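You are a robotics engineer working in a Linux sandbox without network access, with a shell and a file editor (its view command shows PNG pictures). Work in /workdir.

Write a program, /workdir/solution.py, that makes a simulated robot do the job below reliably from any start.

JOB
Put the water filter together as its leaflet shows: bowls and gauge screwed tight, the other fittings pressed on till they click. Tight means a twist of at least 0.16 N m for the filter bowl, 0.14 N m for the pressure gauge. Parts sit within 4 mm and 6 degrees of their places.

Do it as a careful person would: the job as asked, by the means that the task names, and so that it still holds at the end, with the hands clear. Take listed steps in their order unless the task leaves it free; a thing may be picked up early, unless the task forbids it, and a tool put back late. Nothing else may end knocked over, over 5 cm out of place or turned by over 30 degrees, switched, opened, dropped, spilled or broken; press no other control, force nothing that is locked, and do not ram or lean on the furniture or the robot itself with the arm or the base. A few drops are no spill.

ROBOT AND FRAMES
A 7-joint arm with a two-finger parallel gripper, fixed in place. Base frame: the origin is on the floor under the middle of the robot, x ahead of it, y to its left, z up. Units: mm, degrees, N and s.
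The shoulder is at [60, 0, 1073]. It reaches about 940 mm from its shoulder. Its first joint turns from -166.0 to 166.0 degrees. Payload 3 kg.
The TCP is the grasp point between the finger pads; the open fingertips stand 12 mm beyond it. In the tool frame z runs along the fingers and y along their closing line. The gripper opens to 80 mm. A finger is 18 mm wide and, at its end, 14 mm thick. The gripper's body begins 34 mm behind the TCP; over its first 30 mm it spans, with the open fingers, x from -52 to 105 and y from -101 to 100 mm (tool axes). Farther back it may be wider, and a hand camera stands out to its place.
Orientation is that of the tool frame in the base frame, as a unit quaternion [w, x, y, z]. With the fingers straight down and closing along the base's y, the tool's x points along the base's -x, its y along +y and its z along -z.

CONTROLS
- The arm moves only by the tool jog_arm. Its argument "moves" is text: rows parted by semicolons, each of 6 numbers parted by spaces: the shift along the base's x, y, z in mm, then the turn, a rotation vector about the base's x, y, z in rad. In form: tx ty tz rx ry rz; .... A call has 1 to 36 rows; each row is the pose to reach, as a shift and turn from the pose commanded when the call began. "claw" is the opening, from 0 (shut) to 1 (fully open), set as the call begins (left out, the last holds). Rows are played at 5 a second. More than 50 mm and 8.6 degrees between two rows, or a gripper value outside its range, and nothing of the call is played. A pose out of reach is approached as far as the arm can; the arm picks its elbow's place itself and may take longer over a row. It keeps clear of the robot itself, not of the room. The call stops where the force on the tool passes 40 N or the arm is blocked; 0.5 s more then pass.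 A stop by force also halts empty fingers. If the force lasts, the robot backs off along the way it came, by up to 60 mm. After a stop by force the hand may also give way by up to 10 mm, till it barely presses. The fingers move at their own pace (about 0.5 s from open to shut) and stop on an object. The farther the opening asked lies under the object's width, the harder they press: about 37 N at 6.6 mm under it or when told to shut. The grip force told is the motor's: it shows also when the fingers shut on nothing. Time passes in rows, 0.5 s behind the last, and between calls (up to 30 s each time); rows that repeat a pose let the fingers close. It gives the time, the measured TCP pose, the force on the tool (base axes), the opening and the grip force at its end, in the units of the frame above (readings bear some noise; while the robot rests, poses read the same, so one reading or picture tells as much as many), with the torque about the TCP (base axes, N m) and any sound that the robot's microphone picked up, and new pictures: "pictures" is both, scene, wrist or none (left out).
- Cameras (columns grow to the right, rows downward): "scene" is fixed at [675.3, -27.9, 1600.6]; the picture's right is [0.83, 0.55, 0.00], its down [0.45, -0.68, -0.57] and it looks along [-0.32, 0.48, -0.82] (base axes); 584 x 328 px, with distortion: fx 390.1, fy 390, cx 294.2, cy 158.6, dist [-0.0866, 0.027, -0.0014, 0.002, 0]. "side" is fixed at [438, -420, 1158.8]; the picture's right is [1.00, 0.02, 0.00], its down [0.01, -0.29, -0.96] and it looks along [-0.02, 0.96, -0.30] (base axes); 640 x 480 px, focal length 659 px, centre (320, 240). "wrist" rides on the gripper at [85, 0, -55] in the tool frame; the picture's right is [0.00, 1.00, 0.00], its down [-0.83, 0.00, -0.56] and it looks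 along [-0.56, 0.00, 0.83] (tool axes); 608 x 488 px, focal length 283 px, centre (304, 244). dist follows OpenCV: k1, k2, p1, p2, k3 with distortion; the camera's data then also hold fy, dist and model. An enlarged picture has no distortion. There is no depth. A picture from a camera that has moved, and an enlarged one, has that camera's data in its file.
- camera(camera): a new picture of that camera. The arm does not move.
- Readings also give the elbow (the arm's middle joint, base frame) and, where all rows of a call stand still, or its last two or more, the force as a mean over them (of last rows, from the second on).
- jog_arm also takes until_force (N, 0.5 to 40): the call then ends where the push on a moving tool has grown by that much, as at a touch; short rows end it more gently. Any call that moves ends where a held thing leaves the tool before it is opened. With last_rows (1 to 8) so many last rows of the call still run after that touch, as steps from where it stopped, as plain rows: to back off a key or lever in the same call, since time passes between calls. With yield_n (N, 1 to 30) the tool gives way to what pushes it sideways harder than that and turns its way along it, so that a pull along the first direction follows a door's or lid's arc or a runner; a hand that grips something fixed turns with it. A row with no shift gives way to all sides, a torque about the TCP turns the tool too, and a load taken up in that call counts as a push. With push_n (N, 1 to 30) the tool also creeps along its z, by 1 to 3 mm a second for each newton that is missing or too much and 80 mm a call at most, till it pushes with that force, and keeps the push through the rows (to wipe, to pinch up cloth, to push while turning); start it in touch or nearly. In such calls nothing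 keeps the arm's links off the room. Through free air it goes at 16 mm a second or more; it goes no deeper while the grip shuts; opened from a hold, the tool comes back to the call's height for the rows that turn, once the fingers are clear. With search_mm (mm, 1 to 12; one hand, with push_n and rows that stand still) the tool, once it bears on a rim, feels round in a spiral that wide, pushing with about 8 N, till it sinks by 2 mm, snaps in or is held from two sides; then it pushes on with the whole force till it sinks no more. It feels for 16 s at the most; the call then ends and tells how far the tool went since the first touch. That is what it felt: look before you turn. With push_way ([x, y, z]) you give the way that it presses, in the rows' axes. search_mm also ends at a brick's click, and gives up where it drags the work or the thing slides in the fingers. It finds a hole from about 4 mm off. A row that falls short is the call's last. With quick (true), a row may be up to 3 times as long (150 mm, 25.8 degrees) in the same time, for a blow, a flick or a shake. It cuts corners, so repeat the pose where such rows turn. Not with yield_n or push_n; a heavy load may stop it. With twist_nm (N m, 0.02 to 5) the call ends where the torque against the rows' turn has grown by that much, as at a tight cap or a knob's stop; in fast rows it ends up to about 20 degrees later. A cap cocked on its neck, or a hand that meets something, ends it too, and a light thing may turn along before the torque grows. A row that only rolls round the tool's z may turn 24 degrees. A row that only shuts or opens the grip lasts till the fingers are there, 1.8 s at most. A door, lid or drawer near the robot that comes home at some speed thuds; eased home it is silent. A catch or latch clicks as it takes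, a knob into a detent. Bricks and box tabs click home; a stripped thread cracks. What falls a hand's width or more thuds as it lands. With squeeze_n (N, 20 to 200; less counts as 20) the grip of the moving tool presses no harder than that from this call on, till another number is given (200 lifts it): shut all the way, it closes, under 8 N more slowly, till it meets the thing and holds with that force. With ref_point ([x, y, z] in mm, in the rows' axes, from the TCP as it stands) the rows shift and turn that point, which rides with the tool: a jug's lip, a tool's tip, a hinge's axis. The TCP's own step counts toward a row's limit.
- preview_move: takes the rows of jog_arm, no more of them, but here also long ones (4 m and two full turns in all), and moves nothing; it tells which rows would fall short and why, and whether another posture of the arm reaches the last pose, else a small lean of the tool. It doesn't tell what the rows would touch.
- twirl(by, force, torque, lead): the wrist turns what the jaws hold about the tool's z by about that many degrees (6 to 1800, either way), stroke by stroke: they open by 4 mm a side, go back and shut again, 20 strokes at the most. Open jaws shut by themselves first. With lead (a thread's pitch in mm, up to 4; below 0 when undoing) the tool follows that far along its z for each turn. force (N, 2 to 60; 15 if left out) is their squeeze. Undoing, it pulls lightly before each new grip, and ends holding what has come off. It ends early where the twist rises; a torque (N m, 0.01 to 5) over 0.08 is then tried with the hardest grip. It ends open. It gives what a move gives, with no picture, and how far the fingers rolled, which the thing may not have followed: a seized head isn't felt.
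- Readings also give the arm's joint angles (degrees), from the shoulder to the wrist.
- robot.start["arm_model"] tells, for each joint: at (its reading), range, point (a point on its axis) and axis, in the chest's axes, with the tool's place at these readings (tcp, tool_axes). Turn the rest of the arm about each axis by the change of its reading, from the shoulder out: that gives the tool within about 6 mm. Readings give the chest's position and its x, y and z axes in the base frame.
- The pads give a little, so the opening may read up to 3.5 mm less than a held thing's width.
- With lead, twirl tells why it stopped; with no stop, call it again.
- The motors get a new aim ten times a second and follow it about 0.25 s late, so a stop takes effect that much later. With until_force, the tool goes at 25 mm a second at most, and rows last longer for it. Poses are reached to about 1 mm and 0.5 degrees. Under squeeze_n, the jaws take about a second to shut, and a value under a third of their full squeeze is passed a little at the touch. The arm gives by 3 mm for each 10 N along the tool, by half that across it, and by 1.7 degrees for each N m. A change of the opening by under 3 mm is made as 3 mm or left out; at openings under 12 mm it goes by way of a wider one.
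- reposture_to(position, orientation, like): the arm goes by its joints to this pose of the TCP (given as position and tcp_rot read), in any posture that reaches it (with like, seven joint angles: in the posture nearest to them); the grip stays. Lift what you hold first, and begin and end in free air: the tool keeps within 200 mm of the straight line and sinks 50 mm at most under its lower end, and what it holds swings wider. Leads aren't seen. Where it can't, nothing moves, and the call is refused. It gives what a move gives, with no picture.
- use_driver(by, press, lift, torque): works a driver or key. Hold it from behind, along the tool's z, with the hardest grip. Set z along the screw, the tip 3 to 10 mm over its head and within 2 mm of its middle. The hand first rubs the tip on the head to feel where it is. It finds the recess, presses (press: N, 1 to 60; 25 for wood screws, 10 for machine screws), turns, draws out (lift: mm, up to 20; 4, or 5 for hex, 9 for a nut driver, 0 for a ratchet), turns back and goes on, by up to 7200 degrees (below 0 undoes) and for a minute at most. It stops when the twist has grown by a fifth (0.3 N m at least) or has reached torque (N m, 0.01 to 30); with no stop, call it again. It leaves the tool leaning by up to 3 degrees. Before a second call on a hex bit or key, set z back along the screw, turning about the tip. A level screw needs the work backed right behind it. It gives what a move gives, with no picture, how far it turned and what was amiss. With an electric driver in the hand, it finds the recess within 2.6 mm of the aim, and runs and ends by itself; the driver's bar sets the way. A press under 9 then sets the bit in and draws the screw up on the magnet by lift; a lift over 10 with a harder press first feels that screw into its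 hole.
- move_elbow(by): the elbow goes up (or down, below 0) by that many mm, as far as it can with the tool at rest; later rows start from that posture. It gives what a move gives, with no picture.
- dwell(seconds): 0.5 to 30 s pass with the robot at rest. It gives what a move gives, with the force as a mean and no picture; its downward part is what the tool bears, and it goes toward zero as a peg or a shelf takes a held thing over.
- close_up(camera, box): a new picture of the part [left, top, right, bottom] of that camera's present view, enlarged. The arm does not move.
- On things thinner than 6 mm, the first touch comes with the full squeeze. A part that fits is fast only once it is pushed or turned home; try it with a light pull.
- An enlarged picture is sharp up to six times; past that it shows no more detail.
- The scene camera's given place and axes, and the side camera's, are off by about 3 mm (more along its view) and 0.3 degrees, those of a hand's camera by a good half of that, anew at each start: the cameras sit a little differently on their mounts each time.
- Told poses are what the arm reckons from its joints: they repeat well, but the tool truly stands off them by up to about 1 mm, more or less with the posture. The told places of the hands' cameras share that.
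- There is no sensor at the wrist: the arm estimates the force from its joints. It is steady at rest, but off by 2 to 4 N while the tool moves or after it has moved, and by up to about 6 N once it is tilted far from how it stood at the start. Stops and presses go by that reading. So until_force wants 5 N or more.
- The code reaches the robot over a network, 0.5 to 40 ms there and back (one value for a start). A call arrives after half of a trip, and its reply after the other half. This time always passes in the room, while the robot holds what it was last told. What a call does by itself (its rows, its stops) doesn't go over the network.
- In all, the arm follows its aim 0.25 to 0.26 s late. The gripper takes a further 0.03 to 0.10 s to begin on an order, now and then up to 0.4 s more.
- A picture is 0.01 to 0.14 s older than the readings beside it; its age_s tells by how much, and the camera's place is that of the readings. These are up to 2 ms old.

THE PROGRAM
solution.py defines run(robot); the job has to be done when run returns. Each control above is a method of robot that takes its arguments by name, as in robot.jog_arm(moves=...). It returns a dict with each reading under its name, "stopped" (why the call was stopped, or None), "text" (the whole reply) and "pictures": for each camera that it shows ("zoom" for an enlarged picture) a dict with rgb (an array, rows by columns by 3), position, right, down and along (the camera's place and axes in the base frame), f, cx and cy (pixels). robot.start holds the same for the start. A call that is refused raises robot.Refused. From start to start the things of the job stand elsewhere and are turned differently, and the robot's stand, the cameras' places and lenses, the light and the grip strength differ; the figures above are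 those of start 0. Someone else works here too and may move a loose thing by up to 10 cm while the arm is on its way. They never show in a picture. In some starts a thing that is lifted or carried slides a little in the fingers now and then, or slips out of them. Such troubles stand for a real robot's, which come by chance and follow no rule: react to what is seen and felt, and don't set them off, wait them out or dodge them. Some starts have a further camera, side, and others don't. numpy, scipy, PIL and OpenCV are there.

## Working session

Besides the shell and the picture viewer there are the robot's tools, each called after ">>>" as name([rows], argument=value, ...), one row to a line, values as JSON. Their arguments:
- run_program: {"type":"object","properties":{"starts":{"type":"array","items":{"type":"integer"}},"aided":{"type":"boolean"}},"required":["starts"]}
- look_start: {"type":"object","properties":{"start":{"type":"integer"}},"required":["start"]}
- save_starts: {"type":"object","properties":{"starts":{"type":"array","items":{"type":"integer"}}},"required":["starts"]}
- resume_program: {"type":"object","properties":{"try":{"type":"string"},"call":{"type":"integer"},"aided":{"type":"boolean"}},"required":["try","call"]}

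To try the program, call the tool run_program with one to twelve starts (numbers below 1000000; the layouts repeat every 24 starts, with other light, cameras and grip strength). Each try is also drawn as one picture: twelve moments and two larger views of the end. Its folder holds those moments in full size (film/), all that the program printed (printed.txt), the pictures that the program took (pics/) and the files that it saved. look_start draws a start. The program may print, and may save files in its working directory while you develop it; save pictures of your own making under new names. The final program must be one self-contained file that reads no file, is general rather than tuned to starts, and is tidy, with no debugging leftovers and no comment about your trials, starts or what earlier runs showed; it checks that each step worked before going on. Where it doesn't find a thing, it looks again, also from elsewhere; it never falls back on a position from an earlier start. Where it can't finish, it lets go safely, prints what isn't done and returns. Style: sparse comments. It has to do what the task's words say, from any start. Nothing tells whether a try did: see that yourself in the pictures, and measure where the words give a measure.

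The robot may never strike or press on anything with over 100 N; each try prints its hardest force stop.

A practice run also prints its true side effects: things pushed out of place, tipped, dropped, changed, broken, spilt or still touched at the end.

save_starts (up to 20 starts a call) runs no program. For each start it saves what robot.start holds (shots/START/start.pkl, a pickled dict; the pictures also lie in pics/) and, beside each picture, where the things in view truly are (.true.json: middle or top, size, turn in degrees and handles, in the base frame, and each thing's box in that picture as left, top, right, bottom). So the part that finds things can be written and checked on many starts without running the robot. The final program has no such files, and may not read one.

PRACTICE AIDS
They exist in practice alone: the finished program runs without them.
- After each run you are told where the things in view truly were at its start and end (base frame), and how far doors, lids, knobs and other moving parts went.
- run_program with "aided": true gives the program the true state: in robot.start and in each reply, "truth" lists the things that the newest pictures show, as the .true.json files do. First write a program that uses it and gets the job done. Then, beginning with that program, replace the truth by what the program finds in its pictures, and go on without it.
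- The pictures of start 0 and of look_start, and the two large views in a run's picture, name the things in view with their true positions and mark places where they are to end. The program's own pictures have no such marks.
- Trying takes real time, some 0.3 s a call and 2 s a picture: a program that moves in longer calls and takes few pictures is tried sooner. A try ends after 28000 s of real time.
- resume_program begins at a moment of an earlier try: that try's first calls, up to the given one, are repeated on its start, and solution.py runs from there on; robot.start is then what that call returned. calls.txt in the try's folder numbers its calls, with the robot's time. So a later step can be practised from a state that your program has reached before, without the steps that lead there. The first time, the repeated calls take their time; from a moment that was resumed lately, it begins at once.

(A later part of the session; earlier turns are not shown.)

```bash
cd /workdir; ls; ls prog src; wc -l prog/*.py src/kin.py; cat prog/a_geo.py prog/b_things.py
```

```text
an.py
col.py
geo1.py
geo2.py
lay.py
m.py
mk.sh
mont.py
pics
prog
runs
shots
solution.py
src
start0
t1.py
t2.py
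t3.py
tmp
vt.py
prog:
a_geo.py
b_things.py
c_vision.py

src:
devlib.py
e1.py
e10.py
e2.py
e3.py
e4.py
e5.py
e6.py
e7.py
e8.py
e9.py
kin.py
  122 prog/a_geo.py
  116 prog/b_things.py
  294 prog/c_vision.py
   70 src/kin.py
  602 total
"""Puts the water filter together, finding everything with the wrist camera.

Lengths are in mm. A pose is a 4x4 matrix; a part's frame lies in the middle of
its open end, with z along its axis.
"""
from dataclasses import dataclass, field

import cv2
import numpy as np
from scipy.spatial.transform import Rotation

TABLE = 730.0
X, Y, Z = np.eye(3)
inv = np.linalg.inv
norm = np.linalg.norm


# ---------------------------------------------------------------- geometry

def unit(v):
    return v / (norm(v, axis=-1, keepdims=True) + 1e-12)


def rotation(vector):
    return Rotation.from_rotvec(vector).as_matrix()


def rotvec(R):
    return Rotation.from_matrix(R).as_rotvec()


def pose(R, p):
    R, p = np.asarray(R, float), np.asarray(p, float)
    T = np.zeros(np.broadcast_shapes(R.shape[:-2], p.shape[:-1]) + (4, 4))
    T[..., :3, :3], T[..., :3, 3], T[..., 3, 3] = R, p, 1
    return T


def shift(x=0.0, y=0.0, z=0.0):
    return pose(np.eye(3), np.stack(np.broadcast_arrays(x, y, z), -1))


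def turn(axis, degrees):
    return pose(rotation(np.radians(degrees)[..., None] * axis), np.zeros(3))


def apply(T, points):
    return np.asarray(points, float) @ np.swapaxes(T[..., :3, :3], -1, -2) + (
        T[:3, 3] if T.ndim == 2 else T[..., None, :3, 3])


def angle(a, b):
    return np.degrees(np.arccos(np.clip(np.sum(unit(a) * unit(b), -1), -1, 1)))


def tool_pose(reading):
    w, x, y, z = reading["tcp_rot"]
    return pose(Rotation.from_quat([x, y, z, w]).as_matrix(), reading["position"])


DOWN = turn(Y, 180)


@dataclass(eq=False)
class Solid:
    """A box, or a cylinder along its z."""
    frame: np.ndarray
    half: np.ndarray
    is_round: bool = False
    colour: str = None
    rims: bool = True

    def moved(self, T):
        return Solid(T @ self.frame, self.half, self.is_round, self.colour, self.rims)

    def entry(self, origins, ways):
        """How far along each ray the solid begins; inf for a miss."""
        R = self.frame[:3, :3]
        o, d = (origins - self.frame[:3, 3]) @ R / self.half, ways @ R / self.half + 1e-12
        o, d = np.broadcast_arrays(o, d)
        near, far = (-np.sign(d) - o) / d, (np.sign(d) - o) / d
        if self.is_round:
            a, b, c = ((u[..., :2] * v[..., :2]).sum(-1) for u, v in ((d, d), (o, d), (o, o)))
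            square = b * b - a * (c - 1)
            root = np.sqrt(np.abs(square)) * np.sign(square)
            near[..., :2], far[..., :2] = ((-b - root) / a)[..., None], ((-b + root) / a)[..., None]
        near, far = near.max(-1), far.min(-1)
        return np.where((near < far) & (far > 0), near, np.inf)

    def surface(self, step):
        sides = [np.linspace(-1, 1, int(2 * h / step) + 2) for h in self.half]
        grid = np.stack(np.meshgrid(*sides), -1).reshape(-1, 3)
        grid = grid[np.abs(grid).max(1) > 0.999]
        if self.is_round:
            grid[:, :2] = unit(grid[:, :2]) * np.abs(grid[:, :2]).max(1, keepdims=True)
        return apply(self.frame, grid * self.half)


def rod(radius, start, end, colour=None, rims=True):
    start, end = np.array(start, float), np.array(end, float)
    z = unit(end - start)
    x = unit(np.cross(z, X if abs(z[1]) > 0.9 else Y))
    frame = pose(np.stack([x, np.cross(z, x), z], 1), (start + end) / 2)
    return Solid(frame, np.array([radius, radius, norm(end - start) / 2]), True, colour, rims)


def post(radius, low, high, colour=None, x=0, y=0):
    return rod(radius, (x, y, low), (x, y, high), colour)


def block(low, high):
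    low, high = np.array(low, float), np.array(high, float)
    return Solid(shift(*(low + high) / 2), np.abs(high - low) / 2)


def border(block_, colour):
    """The edges of a block's top, each as start, end, outward way and the colour inside."""
    corners = apply(block_.frame, block_.half * [(-1, -1, 1), (1, -1, 1), (1, 1, 1), (-1, 1, 1)])
    return [(a, b, unit(np.cross(b - a, block_.frame[:3, 2])), colour)
            for a, b in zip(corners, np.roll(corners, -1, 0))]


# ---------------------------------------------------------------- the things

@dataclass(eq=False)
class Kind:
    """A thing's shape. It is spotted by its marks, foremost the first; the rest helps in close views."""
    name: str
    marks: list
    details: list = field(default_factory=list)
    rests: list = field(default_factory=lambda: [UPRIGHT])
    edges: list = field(default_factory=list)
    count: int = 1
    is_round: bool = False
    reversible: bool = False
    slack: float = 3.0
    sure: float = 0.4
    headings: int = 24
    width: float = 0.0
    grips: tuple = ()

    @property
    def solids(self):
        return self.marks + self.details


@dataclass(eq=False)
class Thing:
    kind: Kind
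    pose: np.ndarray

    @property
    def solids(self):
        return [solid.moved(self.pose) for solid in self.kind.solids]

    @property
    def middle(self):
        return apply(self.pose, self.kind.solids[0].frame[:3, 3])


UPRIGHT = np.eye(4)


def round_part(name, radius, height, marks, details, grips, count=1, reversible=False):
    rests = [UPRIGHT, shift(z=radius) @ turn(Y, 90)] + [shift(z=height) @ DOWN] * (not reversible)
    return Kind(name, marks, details, rests, count=count, is_round=True, reversible=reversible,
                width=2 * radius, grips=grips)


def cartridge(name, colour):
    return round_part(name, 19, 95, [post(19, 0, 95, colour)], [], (81, 70, 48), reversible=True)


def fitting(name, radius, height, colour):
    details = [post(radius - 1.5, height - 1.5, height, colour), BORE]
    return round_part(name, radius, height, [post(radius, 0, height - 1.5, colour)], details, (14, 17))


BORE = post(6.5, -0.2, 0.2, "dark")
SEAL = round_part("seal", 15, 12, [post(15, 0, 12, "red")], [], (6, 10, 14), count=3, reversible=True)
SEDIMENT = cartridge("sediment cartridge", "white")
CARBON = cartridge("carbon cartridge", "black")
CERAMIC = cartridge("ceramic cartridge", "orange")
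BOWL = round_part("filter bowl", 28.5, 132, [post(29, 0, 18, "blue"), post(28.2, 18, 132, "clear")], [],
                  (120, 112, 100, 66), count=3)
GAUGE = round_part("pressure gauge", 15, 28, [post(13, 27.8, 28.3, "white"), post(15, 0, 24, "black")],
                   [post(15.1, 24, 26.5), BORE], (16, 19, 22))
KNOB = fitting("tap knob", 15, 24, "green")
CAP = fitting("drain cap", 11, 20, "red")
ELBOW = Kind("inlet elbow", [post(12, 0, 30.5, "blue"), rod(5, (11, 0, 24), (26, 0, 24), "blue")],
             [post(10.5, 30.5, 32, "blue")],
             [shift(z=12) @ turn(Y, 17) @ turn(X, side) for side in (90, -90)] + [UPRIGHT], width=38, grips=(24,))
ARCH = [(0, 0, 115), (3.4, 0, 128), (12.5, 0, 137), (25, 0, 140.5),
        (40, 0, 140.5), (52.5, 0, 137), (61.6, 0, 128), (65, 0, 115)]
SPOUT = Kind("spout",
             [post(12, 27.5, 28.5, "steel")] + [rod(5.2, a, b, "steel", rims=False) for a, b in zip(ARCH, ARCH[1:])],
             [post(12, 0, 27.5, "mirror"), rod(5.2, (0, 0, 28.5), ARCH[0], "mirror", rims=False),
              rod(5.2, ARCH[-1], (65, 0, 96), "mirror", rims=False)],
             [shift(z=11.5)] + [shift(z=12) @ turn(X, side) for side in (93, -93)],
             headings=72, width=10.4, grips=(116,))
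HOLDER = Kind("spout holder", [], [block((-30, -33, 0), (85, 33, 11)), post(6, 11, 25)])

DECK, NECK, FRONT_ROW, BACK_ROW = 32.0, 48.0, -42.0, 26.0
STUBS = {"green": 52, "red": 0, "blue": -104, "black": -52, "white": 104}
POSTS = {"white": -85, "black": 0, "orange": 85}
BASE = Kind("filter base",
            [post(16.4, DECK, DECK + 0.5, colour, x, FRONT_ROW) for colour, x in STUBS.items()]
            + [post(24.25, DECK, NECK - 1.5, "white", x, BACK_ROW) for x in POSTS.values()],
            [post(6.2, DECK, DECK + 14, None, x, FRONT_ROW) for x in STUBS.values()]
            + [post(6.5, DECK, 80, None, x, BACK_ROW) for x in POSTS.values()]
            + [block((-127, -67, 0), (127, 67, DECK))],
            edges=[edge for colour, x in POSTS.items()
                   for edge in border(block((x - 20, -16.2, DECK), (x + 20, -7.2, DECK + 0.5)), colour)],
            slack=6, headings=90, width=48.5, grips=(NECK + 2,))

LEAN = shift(z=5) @ turn(X, 61)
LEAFLET = Kind("leaflet", [Solid(LEAN @ shift(195, 12, -1), np.array([10, 10, 1]), colour="white")],
               [block((-210, 0, -3), (210, 297, 0)).moved(LEAN), block((-210, 20, 0), (210, 193, 25))],
               edges=[edge for k, edge in enumerate(border(block((-210, 0, -3), (210, 90, 0)).moved(LEAN), "white"))
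                      if k != 2],
               count=2, slack=7, sure=0.65, headings=180)
LIDS = [Kind("jar lid", [post(27.5, 0, 16, colour)], count=8, is_round=True) for colour in ("red", "yellow")]


def fingers(opening):
    """Solids that cover the two fingers, in the tool's frame."""
    pad = block((-9, 0, -7), (9, 14, 12))
    shank = block((-10.5, -7, -12), (10.5, 7, 10)).moved(shift(y=13, z=-13) @ turn(X, 35))
    root = block((-11, 8, -34), (11, 27, -18))
    return [solid.moved(turn(Z, side) @ shift(y=opening / 2)) for side in (0, 180) for solid in (pad, shank, root)]


HAND = [block((-21, -102, -55), (21, 102, -34)), block((-26, -102, -78), (26, 102, -55)),
        block((-31, -96, -105), (31, 96, -78)), block((-52, -17, -82), (-29, 17, -40)),
        block((-15, -15, -12), (15, 15, 12)).moved(shift(93, 0, -66) @ turn(Y, -34)),
        rod(7, (30, 0, -93), (84, 0, -71)), post(45, -165, -105), block((-40, -90, -146), (40, -30, -106))]
```

```bash
cd /workdir; cat prog/c_vision.py; cat src/kin.py
```

```text
# ---------------------------------------------------------------- vision

# Bounds on log(red/green), log(blue/green) and the brightest channel.
COLOURS = {
    "red": ((0.66, 2.5), (-0.42, 0.2), (30, 999)),
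    "orange": ((0.4, 0.72), (-1.0, -0.44), (65, 999)),
    "yellow": ((0.0, 0.36), (-2.5, -0.7), (80, 999)),
    "green": ((-2.0, -0.35), (-1.0, -0.15), (25, 999)),
    "blue": ((-1.2, -0.17), (0.24, 1.3), (30, 999)),
    "black": ((-0.12, 0.12), (-0.1, 0.2), (1, 95)),
    "white": ((-0.08, 0.09), (-0.12, 0.08), (125, 999)),
    "steel": ((-0.1, 0.1), (-0.1, 0.14), (55, 999)),
    "clear": ((-0.25, 0.11), (-0.1, 0.3), (50, 999)),
    "pad": ((-0.15, 0.15), (-0.15, 0.2), (1, 100)),
    "dark": ((-3, 3), (-3, 3), (1, 45)),
    "mirror": ((-3, 3), (-3, 3), (1, 999)),
}
RESTING = (30, 30, 0.05, 0.02, 0.02, 30)


def shades(rgb):
    logs = np.log(rgb + 4)
    return np.stack([logs[..., 0] - logs[..., 1], logs[..., 2] - logs[..., 1], 0.4 * logs.max(-1)], -1)


def limits(colour):
    red, blue, bright = COLOURS[colour]
    return np.array([red, blue, 0.4 * np.log(np.add(bright, 4))], np.float32).T


def likeness(shade, bounds):
    beyond = np.maximum(bounds[..., 0, :] - shade, shade - bounds[..., 1, :]).max(-1)
    return np.clip(1 - beyond / 0.1, 0, 1)


class View:
    """A picture, with its camera and the fingers that stand in it."""

    def __init__(self, picture, tool, opening, offset, gain):
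        self.rgb = cv2.GaussianBlur(np.asarray(picture["rgb"], np.float32) * np.float32(gain), (0, 0), 0.6)
        self.axes = np.array([picture["right"], picture["down"], picture["along"]], float)
        self.eye = np.array(picture["position"], float) + tool[:3, :3] @ offset
        self.f, self.centre = picture["f"], np.array([picture["cx"], picture["cy"]]) - 0.5
        self.size = np.array(self.rgb.shape[1::-1])
        self.tool = tool
        self.fingers = [Solid(tool @ s.frame, s.half + 1.5) for s in fingers(opening)]

    def project(self, points):
        local = (points - self.eye) @ self.axes.T
        depth = np.maximum(local[..., 2], 1)
        return self.centre + self.f * local[..., :2] / depth[..., None], depth

    def rays(self, pixels):
        return unit((pixels - self.centre) / self.f @ self.axes[:2] + self.axes[2])

    def within(self, pixels):
        return ((pixels > 3) & (pixels < self.size - 4)).all(-1)

    def sample(self, pixels):
        flat = np.clip(pixels, -1, self.size).astype(np.float32).reshape(-1, 2)
        rows = np.resize(flat, (len(flat) // 1000 + 1, 1000, 2))
        rgb = cv2.remap(self.rgb, rows, None, cv2.INTER_LINEAR, borderMode=cv2.BORDER_REPLICATE)
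        return rgb.reshape(-1, 3)[:len(flat)].reshape(pixels.shape[:-1] + (3,))


def outline(solids, edges, poses, eye, n):
    """Points on the outline as seen from the eye, their outward ways, lengths and colours."""
    eye = apply(inv(poses), eye[None])
    steps = (np.arange(n) + 0.5) / n * 2 - 1
    pieces = []
    for solid in solids:
        if not (solid.colour and solid.is_round):
            continue
        radius, _, half = solid.half
        axis, middle = solid.frame[:3, 2], solid.frame[:3, 3]
        height = ((eye - middle) @ axis)[..., None]
        aside = eye - middle - height * axis + 1e-6 * solid.frame[:3, 0]
        front = unit(aside)
        side = np.cross(axis, front)
        limb = np.arccos(np.minimum(1, radius / norm(aside, axis=-1, keepdims=True)))
        for end in (-1, 1):
            out = np.cos(limb) * front + end * np.sin(limb) * side
            if half > 1:
                pieces.append((middle + radius * out + half * steps[:, None] * axis, axis, out,
                               2 * half / n * (limb > 0), solid.colour))
            if solid.rims:
                facing = end * height > half
                arc = np.where(facing, np.pi - limb, limb)
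                around = arc * steps[:, None] + np.pi * facing
                out = np.cos(around) * front + np.sin(around) * side
                along = np.cross(axis, out)
                point = middle + radius * out + end * half * axis
                away = radius * out + end * half * axis
                pieces.append((point, along, away, 2 * arc * radius / n, solid.colour))
    for start, end, out, colour in edges:
        pieces.append(((start + end) / 2 + steps[:, None] * (end - start) / 2, unit(end - start), out,
                       norm(end - start) / n, colour))
    points, along, out, length = (
        np.concatenate([np.broadcast_to(piece[k], (len(poses), n, 3)) for piece in pieces], 1) for k in range(4))
    across = np.cross(along, unit(points - eye))
    length = length[..., 0] * norm(across, axis=-1)
    across = unit(across) * np.sign((across * out).sum(-1, keepdims=True))
    colours = np.repeat([piece[4] for piece in pieces], n)
    return apply(poses, points), across @ poses[:, :3, :3].transpose(0, 2, 1), length, colours


def bounds_of(colours):
    names, index = np.unique(colours, return_inverse=True)
    return np.array([limits(name) for name in names])[index]


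def agreement(view, points, outward, bounds, slack):
    """How well each point lies between the thing's colour and another, from 0 to 1."""
    inner, outer = (shades(view.sample(view.project(points + side * slack * outward)[0])) for side in (-1, 1))
    contrast = np.minimum(1, norm(inner - outer, axis=-1) / 0.16)
    return likeness(inner, bounds) * contrast * (1 - 0.35 * likeness(outer, bounds))


def seen_outline(kind, T, view, others, n=20):
    """The part of the outline that nothing hides and that has no like colour behind it."""
    points, outward, length, colours = outline(kind.solids, kind.edges, T[None], view.eye, n)
    points, outward, length = points[0], outward[0], length[0]
    pixels, depth = view.project(points)
    seen = view.within(pixels) & (length > 1e-3)
    beside = points + outward * np.maximum(0.8, 1.5 * depth / view.f)[:, None] - view.eye
    rays = np.stack([points - view.eye, beside])
    own = [solid.moved(T) for solid in kind.solids]
    for solid in own + others:
        middle = solid.frame[:3, 3] - view.eye
        if norm(np.cross(unit(beside), middle), axis=1).min() < norm(solid.half) + 3:
            entry = solid.entry(view.eye, rays)
            seen &= entry[0] > 1 - 1.2 / depth
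            if solid not in own:
                seen &= entry[1] > 1
            seen &= (entry[1] == np.inf) | (colours != solid.colour)
    return points[seen], outward[seen], length[seen], colours[seen]


def find_edges(view, points, outward, colours, reach):
    """For each point the plane through the eye and the nearest fitting edge, and its weight."""
    pixels, depth = view.project(points)
    rays = unit(points - view.eye)
    along = unit(view.project(points + 0.1 * np.cross(rays, outward))[0] - pixels)
    normal = along[:, ::-1] * [1, -1]
    normal *= np.sign((normal * (view.project(points + 0.1 * outward)[0] - pixels)).sum(1, keepdims=True))
    spread = np.maximum(reach * view.f / depth, 1.5)[:, None]
    span = int(min(1.6 * spread.max(), 60)) + 4
    steps = np.arange(-span, span + 1)
    profile = view.sample(pixels[:, None] + steps[:, None] * normal[:, None])
    like = likeness(shades(profile), bounds_of(colours)[:, None])
    change = norm(profile[:, 3:-1] - profile[:, 1:-3], axis=-1) / (profile[:, 2:-2].max(-1) + 40)
    slope = norm(profile[:, 3:-1] - profile[:, 1:-3], axis=-1)
    merit = np.minimum(change, 0.15 + 0.2 * change) * (0.1 + like[:, :-4]) * (1 - 0.6 * like[:, 4:])
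    merit[:, 1:-1] *= (slope[:, 1:-1] >= slope[:, :-2]) & (slope[:, 1:-1] >= slope[:, 2:])
    merit *= np.exp(-(steps[2:-2] / spread) ** 2)
    best = merit[:, 1:-1].argmax(1) + 1
    rows = np.arange(len(best))
    before, at, after = (slope[rows, best + k] for k in (-1, 0, 1))
    offset = steps[best + 2] + np.clip(0.5 * (after - before) / (2 * at - before - after + 1e-6), -0.5, 0.5)
    found = pixels + offset[:, None] * normal
    planes = unit(np.cross(view.rays(found), view.rays(found + along)))
    return planes, np.minimum(1, merit[rows, best] / 0.1)


def fit(kind, T, views, others, reach, spread=RESTING, frame=None):
    """Moves the pose onto the edges in the views, by about `spread` (mm, degrees) in `frame`."""
    if frame is None:
        frame = shift(*Thing(kind, T).middle)
    stiffness = np.diag(1 / (np.array(spread) * np.repeat([1, np.pi / 180], 3)) ** 2)
    local, move = inv(frame) @ T, np.zeros(6)
    for scale in (1, 0.6, 0.3, 0.15):
        data = []
        for view in views:
            points, outward, length, colours = seen_outline(kind, T, view, others + view.fingers)
            if len(points):
                planes, weight = find_edges(view, points, outward, colours, reach * scale)
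                pixel = view.project(points)[1] / view.f
                data.append((apply(inv(T), points), planes @ frame[:3, :3], planes @ (view.eye - frame[:3, 3]),
                             pixel, weight * np.minimum(1, length / pixel / 3)))
        if not data:
            break
        points, planes, level, pixel, weight = map(np.concatenate, zip(*data))
        for _ in range(4):
            arms = apply(pose(rotation(move[3:]), np.zeros(3)) @ local, points)
            miss = level - ((arms + move[:3]) * planes).sum(1)
            J = np.hstack([planes, np.cross(arms, planes)])
            trust = weight / (1 + (miss / np.maximum(0.6 * pixel, reach * scale / 3)) ** 2) / (0.8 * pixel) ** 2
            move += np.linalg.solve(J.T * trust @ J + stiffness, J.T @ (trust * miss) - stiffness @ move)
        T = frame @ pose(rotation(move[3:]), move[:3]) @ local
    return T


def judge(kind, T, views, others):
    """How well the views bear the pose out (0 to 1), and the length of outline that they show."""
    good = total = 0.0
    for view in views:
        points, outward, length, colours = seen_outline(kind, T, view, others + view.fingers)
        if len(points):
            slack = np.maximum(1.2, 1.6 * view.project(points)[1] / view.f)[:, None]
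            good += length @ agreement(view, points, outward, bounds_of(colours), slack)
            total += length.sum()
    return good / (total + 10), total


def guesses(kind, rest, view, others, around):
    """Likely poses of a thing that rests this way, with a rough score for each."""
    key = kind.marks[0].moved(rest)
    anchor = key.frame[:3, 3]
    level = TABLE + anchor[2]
    pixel = max(view.eye[2] - level, 60) / view.f
    like = likeness(shades(view.rgb), limits(key.colour))
    near, wide = (cv2.GaussianBlur(like, (0, 0), min(30, k * key.half[0] / pixel)) for k in (0.6, 1.8))
    step = max(1, round(kind.slack / pixel))
    pixels = np.argwhere(near[::step, ::step] > 0.015)[:, ::-1] * step
    rays = view.rays(pixels)
    distance = (level - view.eye[2]) / np.minimum(rays[:, 2], -1e-3)
    spots = view.eye + rays * distance[:, None]
    free = norm(spots[:, :2] - around[0], axis=1) < around[1]
    for solid in others + view.fingers:
        if solid.colour != "clear":
            free[free] = solid.entry(view.eye, rays[free]) > distance[free] + 8
    count = 1 if kind.is_round and abs(rest[2, 2]) > 0.9 else kind.headings
    stands_out = (near - 0.8 * wide)[pixels[free, 1], pixels[free, 0]]
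    spots = spots[free][np.argsort(-stands_out)[:max(1000, 30000 // count)]]
    turned = turn(Z, np.arange(count) * 360 / count) @ shift(*-anchor) @ rest
    poses = (shift(*spots.T)[:, None] @ turned).reshape(-1, 4, 4)
    scores = np.zeros(len(poses))
    alive = np.arange(len(poses))
    for n, keep in ((2, 1500), (8, 300)):
        for batch in np.array_split(alive, len(alive) // 4000 + 1):
            if len(batch):
                points, outward, length, colours = outline(kind.marks, kind.edges, poses[batch], view.eye, n)
                good = agreement(view, points, outward, bounds_of(colours), kind.slack)
                shown = length * view.within(view.project(points)[0])
                scores[batch] = (good * shown).sum(1) / np.maximum(shown.sum(1), 0.6 * length.sum(1))
        alive = alive[np.argsort(-scores[alive])[:keep]]
    return poses[alive], scores[alive]


def overlaps(thing, others):
    """Whether the thing would stand inside another."""
    core = np.array([apply(s.frame, [(0, 0, -0.6 * s.half[2]), (0, 0, 0), (0, 0, 0.6 * s.half[2])])
                     for s in thing.solids[:2]]).reshape(-1, 3)
    grow = min(thing.kind.solids[0].half[0], 15) / 2
    return any((np.abs(apply(inv(s.frame), core)) < s.half * (0.8 if s.is_round else 1) + grow).all(1).any()
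               for s in others)


def detect(kind, count, views, others, around, rests=None):
    """Up to `count` things of a kind that the views show within a circle, the surest first."""
    starts = []
    for rest in kind.rests if rests is None else rests:
        poses, scores = map(np.concatenate, zip(*(guesses(kind, rest, view, others, around) for view in views)))
        middles = apply(poses, kind.solids[0].frame[None, :3, 3])[:, 0]
        for _ in range(count + 3):
            if scores.max(initial=0) > 0.2:
                best = scores.argmax()
                starts.append(poses[best])
                alike = np.trace(poses[:, :3, :3] @ poses[best, :3, :3].T, axis1=1, axis2=2) > 2.5
                scores[alike & (norm(middles - middles[best], axis=1) < 4 * kind.slack)] = 0
    rated = []
    for T in starts:
        T = fit(kind, T, views, others, 2 * kind.slack)
        score, length = judge(kind, T, views, others)
        if score > kind.sure:
            rated.append(((score - 0.35) * length, score, Thing(kind, T)))
    found = []
    for _, score, thing in sorted(rated, key=lambda entry: -entry[0]):
        if len(found) < count and not overlaps(thing, others + [s for t in found for s in t.solids]):
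            thing.score = score
            found.append(thing)
    return found


def white_gain(view, opening):
    """The gains that make the fingers' white a neutral grey."""
    spots = [(8.7, side * (opening / 2 + 12), z) for side in (-1, 1) for z in np.arange(-3, 6)]
    return 165 / np.median(view.sample(view.project(apply(view.tool, spots))[0]), 0)


def camera_offset(view, opening):
    """How far the camera stands off its told place (tool axes), from the edges of the pads."""
    lines = [((8.7, 9.5, -5), (8.7, 9.5, 6), Y), ((-7, 8.2, -6.2), (7, 8.2, -6.2), Y),
             ((8.7, 1.5, 9.3), (8.7, 7, 9.3), Z), ((-8.7, 1.5, -6.2), (-8.7, 7, -6.2), -X)]
    edges = [((np.array(a) + Y * opening / 2) * mirror, (np.array(b) + Y * opening / 2) * mirror, out * mirror, "pad")
             for a, b, out in lines for mirror in ((1, 1, 1), (1, -1, 1))]
    pads = Kind("pads", [], edges=edges)
    view.fingers = []
    T = view.tool
    for reach in (4, 1):
        T = fit(pads, T, [view], [], reach, (10, 10, 10, 0.01, 0.01, 0.01), T)
    return (inv(T) @ view.tool)[:3, 3], judge(pads, T, [view], [])[0]


class Chain:
    """The arm's kinematics, for many postures at once."""

    def __init__(self, start):
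        model = start["arm_model"]
        self.at = np.radians(model["at"])
        self.limits = np.radians(model["range"])
        self.axes = np.array(model["axis"], float)
        self.axes /= np.linalg.norm(self.axes, axis=1, keepdims=True)
        chest = np.array(start["chest position"], float)
        self.points = np.array(model["point"], float) + chest
        self.tool = np.eye(4)
        chain = self.forward(np.radians(start["joint angles"]))[0][0]
        self.tool = np.linalg.inv(chain) @ pose(q2R(start["tcp_rot"]), start["position"])
        self.shoulder = self.points[1]

    def forward(self, q):
        """Tool poses, and the joints' points and axes."""
        q = np.atleast_2d(q)
        R, t = np.tile(np.eye(3), (len(q), 1, 1)), np.zeros((len(q), 3))
        points, axes = [], []
        for j in range(7):
            p = R @ self.points[j] + t
            points.append(p)
            axes.append(R @ self.axes[j])
            R = R @ rv(np.outer(q[:, j] - self.at[j], self.axes[j]))
            t = p - R @ self.points[j]
        return pose(R, t) @ self.tool, np.stack(points, 1), np.stack(axes, 1)

    def solve(self, T, q, steps=25, centre=0.0):
        """Postures near q for the tool poses T, and which of them get there."""
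        T = np.reshape(T, (-1, 4, 4))
        q = np.array(np.broadcast_to(q, (len(T), 7)), float)
        low, high = self.limits.T + np.radians([[4], [-4]])
        low[3] = np.radians(40)
        for step in range(steps + 1):
            now, points, axes = self.forward(q)
            miss = np.hstack([(T[:, :3, 3] - now[:, :3, 3]) / 300,
                              rlog(T[:, :3, :3] @ now[:, :3, :3].transpose(0, 2, 1))])
            if step == steps:
                break
            J = np.concatenate([np.cross(axes, now[:, None, :3, 3] - points) / 300, axes], 2)
            pull = np.zeros_like(q)
            if centre and step < steps - 5:
                pull = -centre * ((2 * q - low - high) / (high - low)) ** 9
                pull[:, 2] -= centre * q[:, 2]
            rest = miss - np.einsum("nji,nj->ni", J, pull)
            move = pull + (J @ np.linalg.solve(J.transpose(0, 2, 1) @ J + 1e-3 * np.eye(6), rest[..., None]))[..., 0]
            move *= np.minimum(1, 0.5 / (np.abs(move).max(1, keepdims=True) + 1e-9))
            q = np.clip(q + move, low, high)
        return q, np.linalg.norm(miss, axis=1) < 0.004

    def postures(self, T):
        """Elbow-up postures for the tool poses T, and which of them get there."""
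        T = np.reshape(T, (-1, 4, 4))
        wrist = T[:, :3, 3] - 207 * T[:, :3, 2] - self.shoulder
        q = np.tile(np.radians([0, 20, 0, 110, 0, 50, 0]), (len(T), 1))
        q[:, 0] = np.arctan2(wrist[:, 1], wrist[:, 0])
        now = self.forward(q)[0]
        turn = Rot.from_matrix(now[:, :3, :3].transpose(0, 2, 1) @ T[:, :3, :3]).as_quat()
        middle = self.limits[6].mean()
        q[:, 6] = (2 * np.arctan2(turn[:, 2], turn[:, 3]) - middle + np.pi) % (2 * np.pi) - np.pi + middle
        return self.solve(T, q, 30, 0.5)


def pose(R, p):
    R, p = np.asarray(R, float), np.asarray(p, float)
    T = np.zeros(np.broadcast_shapes(R.shape[:-2], p.shape[:-1]) + (4, 4))
    T[..., :3, :3], T[..., :3, 3], T[..., 3, 3] = R, p, 1
    return T
```

```bash
cd /workdir; cat vt.py t1.py lay.py; cat src/devlib.py; cat mk.sh
```

```text
import sys,time,pickle,glob,json
exec(''.join(open(f).read() for f in sorted(glob.glob('/workdir/prog/[a-c]_*.py'))))
from PIL import Image
np.set_printoptions(precision=2,suppress=True,linewidth=160)
def L(f): return pickle.load(open(f,'rb'))
OFFS=L('/workdir/tmp/offs.pkl')
def V(f,off=None,gain=None):
    if off is None: off=OFFS.get(int(f.split('start')[1].split('/')[0]),(0,0,0)) if '010_' in f else (0,0,0)
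    p=L(f); a=(p,tool_pose({'tcp_rot':p['rot'],'position':p['tcp']}),p['width'],np.array(off,float))
    if gain is None: gain=white_gain(View(*a,1),p['width'])
    v=View(*a,gain); v.p=p; return v
def draw(v,things,s=2,extra=()):
    im=cv2.resize(v.p['rgb'],None,fx=s,fy=s,interpolation=cv2.INTER_CUBIC)
    for t in things:
        oth=[x for o in things if o is not t for x in o.solids]+v.fingers
        P=seen_outline(t.kind,t.pose,v,oth)[0]
        for u in v.project(P)[0]: cv2.circle(im,(int((u[0]+.5)*s),int((u[1]+.5)*s)),1 if s>1.5 else 0,(0,255,0),-1)
    return im
def save(n,im): Image.fromarray(im).save('/workdir/tmp/'+n+'.png')
def yaw(T): return np.degrees(np.arctan2(T[1,0],T[0,0]))
NAMES={'filter base':BASE,'cartridge seal':SEAL,'filter bowl':BOWL,'carbon cartridge':CARBON,'tap knob':KNOB,'pressure gauge':GAUGE,'filter spout':SPOUT,'inlet elbow':ELBOW,'sediment cartridge':SEDIMENT,'ceramic cartridge':CERAMIC,'drain cap':CAP}
def truths(vs):
    d={}
    for v in vs:
        for x in v.p['truth']: d[(x['name'],tuple(np.round(np.array(x['centre'])/3)))]=x
    return list(d.values())
def true_poses(x):
    k=NAMES[x['name']]; c=np.array(x['centre'],float); Rz=turn(Z,x['yaw'])
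    if k is SPOUT: return [shift(*c)@Rz@shift(-29.5,0,-73.5)]
    if k is ELBOW:
        return [shift(c[0],c[1],TABLE)@Rz@turn(Z,a)@r@shift(-7,0,-16) for r in k.rests[:2] for a in (0,180)] if x['tilt']>45 else [shift(*c)@Rz@shift(-7,0,-16)]
    if x['tilt']>45: return [shift(c[0],c[1],TABLE)@Rz@turn(Z,a)@k.rests[1]@shift(z=-x['size'][2]/2) for a in (0,180)]
    return [shift(c[0],c[1],TABLE)@Rz]
def rectv(v,O,ex,ey,xr,yr,s=4,grid=10):
    xs=np.arange(xr[0],xr[1],1/s); ys=np.arange(yr[1],yr[0],-1/s); A,B=np.meshgrid(xs,ys)
    u=v.project(np.array(O,float)+A[...,None]*ex+B[...,None]*ey)[0].astype(np.float32)
    im=cv2.remap(v.p['rgb'],u[...,0],u[...,1],cv2.INTER_CUBIC); o=im.copy()
    for x in range(int(np.ceil(xr[0]/grid))*grid,int(xr[1]),grid): cv2.line(o,(int((x-xr[0])*s),0),(int((x-xr[0])*s),im.shape[0]),(255,255,0) if x%(5*grid)==0 else (0,255,255),1)
    for y in range(int(np.ceil(yr[0]/grid))*grid,int(yr[1]),grid): cv2.line(o,(0,int((yr[1]-y)*s)),(im.shape[1],int((yr[1]-y)*s)),(255,255,0) if y%(5*grid)==0 else (0,255,255),1)
    return cv2.addWeighted(im,.75,o,.25,0)

CENTRE={BASE:(0,0,40),SEAL:(0,0,6),BOWL:(0,0,66),CARBON:(0,0,47),SEDIMENT:(0,0,47),CERAMIC:(0,0,47),KNOB:(0,0,12),GAUGE:(0,0,14),CAP:(0,0,10),SPOUT:(29.5,0,73),ELBOW:(7,0,16)}
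exec(open('/workdir/vt.py').read())
ims=[]
for s in map(int,sys.argv[1:]):
    vs=[V(f'runs/010_start{s}/s{k}.pkl') for k in range(3)]
    ts=truths(vs)
    things=[]; around=(np.zeros(2),1100); t0=time.time(); out=[]
    for k in [BASE,LEAFLET,*LIDS,CERAMIC,SEDIMENT,CARBON,BOWL,SEAL,KNOB,CAP,ELBOW,GAUGE,SPOUT]:
        f=detect(k,k.count,vs,[x for t in things for x in t.solids],around,k.rests[:2 if k in (BOWL,ELBOW) else 1])
        things+=f
        if k is BASE: around=(f[0].pose[:2,3],900)
        if k is LEAFLET: around=(around[0],520)
        if k in CENTRE:
            tt=[x['centre'] for x in ts if NAMES.get(x['name']) is k]
            e=[min(norm(apply(t.pose,CENTRE[k])-c) for c in tt) for t in f]
            out.append(k.name[-4:]+' '+','.join(f'{t.score:.2f}'[1:]+(f'!{x:.0f}' if x>5 else '') for t,x in zip(f,e))+('MISS' if len(f)<k.count else ''))
        else: out.append(k.name[:3]+f' {len(f)}'+(str([round(float(t.score),2) for t in f]) if k is LEAFLET else ''))
    print(s,f'{time.time()-t0:.0f}s',' '.join(out),flush=True)
    ims.append(draw(vs[0],things,1)[:330]); ims.append(draw(vs[1],things,1)[:330])
ims+=[ims[0]*0]*(-len(ims)%4)
save('v'+sys.argv[1],np.vstack([np.hstack(ims[i:i+4]) for i in range(0,len(ims),4)]))
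import json,numpy as np,pickle
def layout(s):
    d={}
    for c in ('scene','wrist','side'):
        try: t=json.load(open(f'/workdir/shots/{s}/pics/000_{c}.true.json'))['things']
        except FileNotFoundError: continue
        for x in t: d[(x['name'],tuple(x['centre']))]=x
    return list(d.values())
if __name__=='__main__':
    A=[];S=[]
    for s in range(24):
        ts=layout(s); b=[x for x in ts if x['name']=='filter base'][0]; c=np.array(b['centre'][:2])-[60,0]; r=np.linalg.norm(c); e=c/r; n=np.array([-e[1],e[0]])
        P=np.array([[(np.array(x['centre'][:2])-[60,0]-c)@v for v in (e,n)] for x in ts if x['name']!='jar lid'])
        sc=pickle.load(open(f'/workdir/shots/{s}/start.pkl','rb'))['pictures']['scene']; h=np.array(sc['position'])+np.array(sc['along'])*(730-sc['position'][2])/sc['along'][2]
        print(s,len(P),round(r),round((b['yaw']+90-np.degrees(np.arctan2(c[1],c[0]))+180)%360-180),P.min(0).round(),P.max(0).round(),np.round([(h[:2]-[60,0]-c)@v for v in (e,n)]),end=' | ' if s%2==0 else '\n')
import numpy as np, json, pickle
from scipy.spatial.transform import Rotation as Rot
from PIL import Image
np.set_printoptions(precision=2, suppress=True, linewidth=160)
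def rv(v): return Rot.from_rotvec(v).as_matrix()
def rlog(R): return Rot.from_matrix(R).as_rotvec()
def rz(d): return rv([0,0,np.radians(d)])
def ry(d): return rv([0,np.radians(d),0])
def rx(d): return rv([np.radians(d),0,0])
def q2R(q): return Rot.from_quat([q[1],q[2],q[3],q[0]]).as_matrix()
def R2q(R):
    q=Rot.from_matrix(R).as_quat(); return [float(q[3]),float(q[0]),float(q[1]),float(q[2])]
DOWN=np.diag([-1.,1,-1])
class Dev:
    def __init__(s,robot):
        s.robot=robot; s.r=robot.start; s.p=np.array(s.r['position'],float); s.R=q2R(s.r['tcp_rot']); s.n=0; s.log=[]
    def note(s,r,quiet=False):
        s.r=r
        if not quiet:
            extra=[l for l in r['text'].split('\n') if l.split(':')[0] not in ('time','position','tcp_rot','ft_force','wrist_torque','width','grip_force','joint angles','elbow','chest position','chest axes','truth')]
            print(r['time'],r['position'],'F',r['ft_force'],'T',r['wrist_torque'],'w',r['width'],r['grip_force'],r['stopped'] or '',*[e for e in extra if not e.startswith(('joints allow','mean force'))])
        return r
    def sync(s):
        s.p=np.array(s.r['position'],float); s.R=q2R(s.r['tcp_rot'])
    def go(s,p,R=None,step=40,astep=8,hold=0,quiet=False,**kw):
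        p=np.array(p,float); R=s.R if R is None else R
        while True:
            d=p-s.p; w=rlog(R@s.R.T)
            n=max(1,int(np.ceil(max(np.linalg.norm(d)/step,np.degrees(np.linalg.norm(w))/astep))))
            m=min(n,36-hold)
            rows=[np.r_[d,w]*(i+1)/n for i in range(m)]
            if m==n: rows+=[rows[-1]]*hold
            r=s.robot.jog_arm(moves='; '.join(' '.join(f'{x:.5f}' for x in row) for row in rows),**kw)
            s.p=s.p+d*m/n; s.R=rv(w*m/n)@s.R
            s.note(r,quiet)
            if r['stopped'] or 'push_n' in kw:
                s.sync(); return r
            if m==n: return r
    def rel(s,d,**kw): return s.go(s.p+np.array(d,float),**kw)
    def claw(s,w,n=3,quiet=False,**kw):
        return s.note(s.robot.jog_arm(moves='; '.join(['0 0 0 0 0 0']*n),claw=w/80,**kw),quiet)
    def pic(s,name,cam='wrist',box=None):
        if box is None:
            r=s.robot.camera(camera=cam); p=r['pictures'][cam]
        else:
            r=s.robot.close_up(camera=cam,box=[float(b) for b in box]); p=r['pictures']['zoom']
        p=dict(p); p['tcp']=s.r['position']; p['rot']=s.r['tcp_rot']; p['width']=s.r['width']; p['truth']=r.get('truth'); p['keys']=list(r.keys())
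        Image.fromarray(p['rgb']).save(name+'.png'); pickle.dump(p,open(name+'.pkl','wb'))
        return p
    def truth(s,name):
        t=s.robot.start['truth']
        t=t['things'] if isinstance(t,dict) else t
        return [x for x in t if x['name']==name]
def proj(c,P):
    d=np.asarray(P,float)-c['position']
    return np.stack([c['cx']+c['f']*(d@c['right'])/(d@c['along']),c['cy']+c['f']*(d@c['down'])/(d@c['along'])],-1)
def boxat(c,P,half):
    u=proj(c,P); h=half*c['f']/((np.asarray(P)-c['position'])@c['along'])
    H,W=c['rgb'].shape[:2]
    return [max(0,u[0]-h),max(0,u[1]-h*H/W),min(W,u[0]+h),min(H,u[1]+h*H/W)]
def goto(d,ch,T,quiet=True):
    q,ok=ch.postures(T)
    if not ok[0]: print('no ik'); return False
    r=d.robot.reposture_to(position=[float(x) for x in T[:3,3]],orientation=R2q(T[:3,:3]),like=[float(x) for x in np.degrees(q[0])]); d.p=T[:3,3].copy(); d.R=T[:3,:3].copy(); d.note(r,quiet)
    return True
#!/bin/bash
cat /workdir/src/devlib.py /workdir/src/kin.py "$1" > /workdir/solution.py
```

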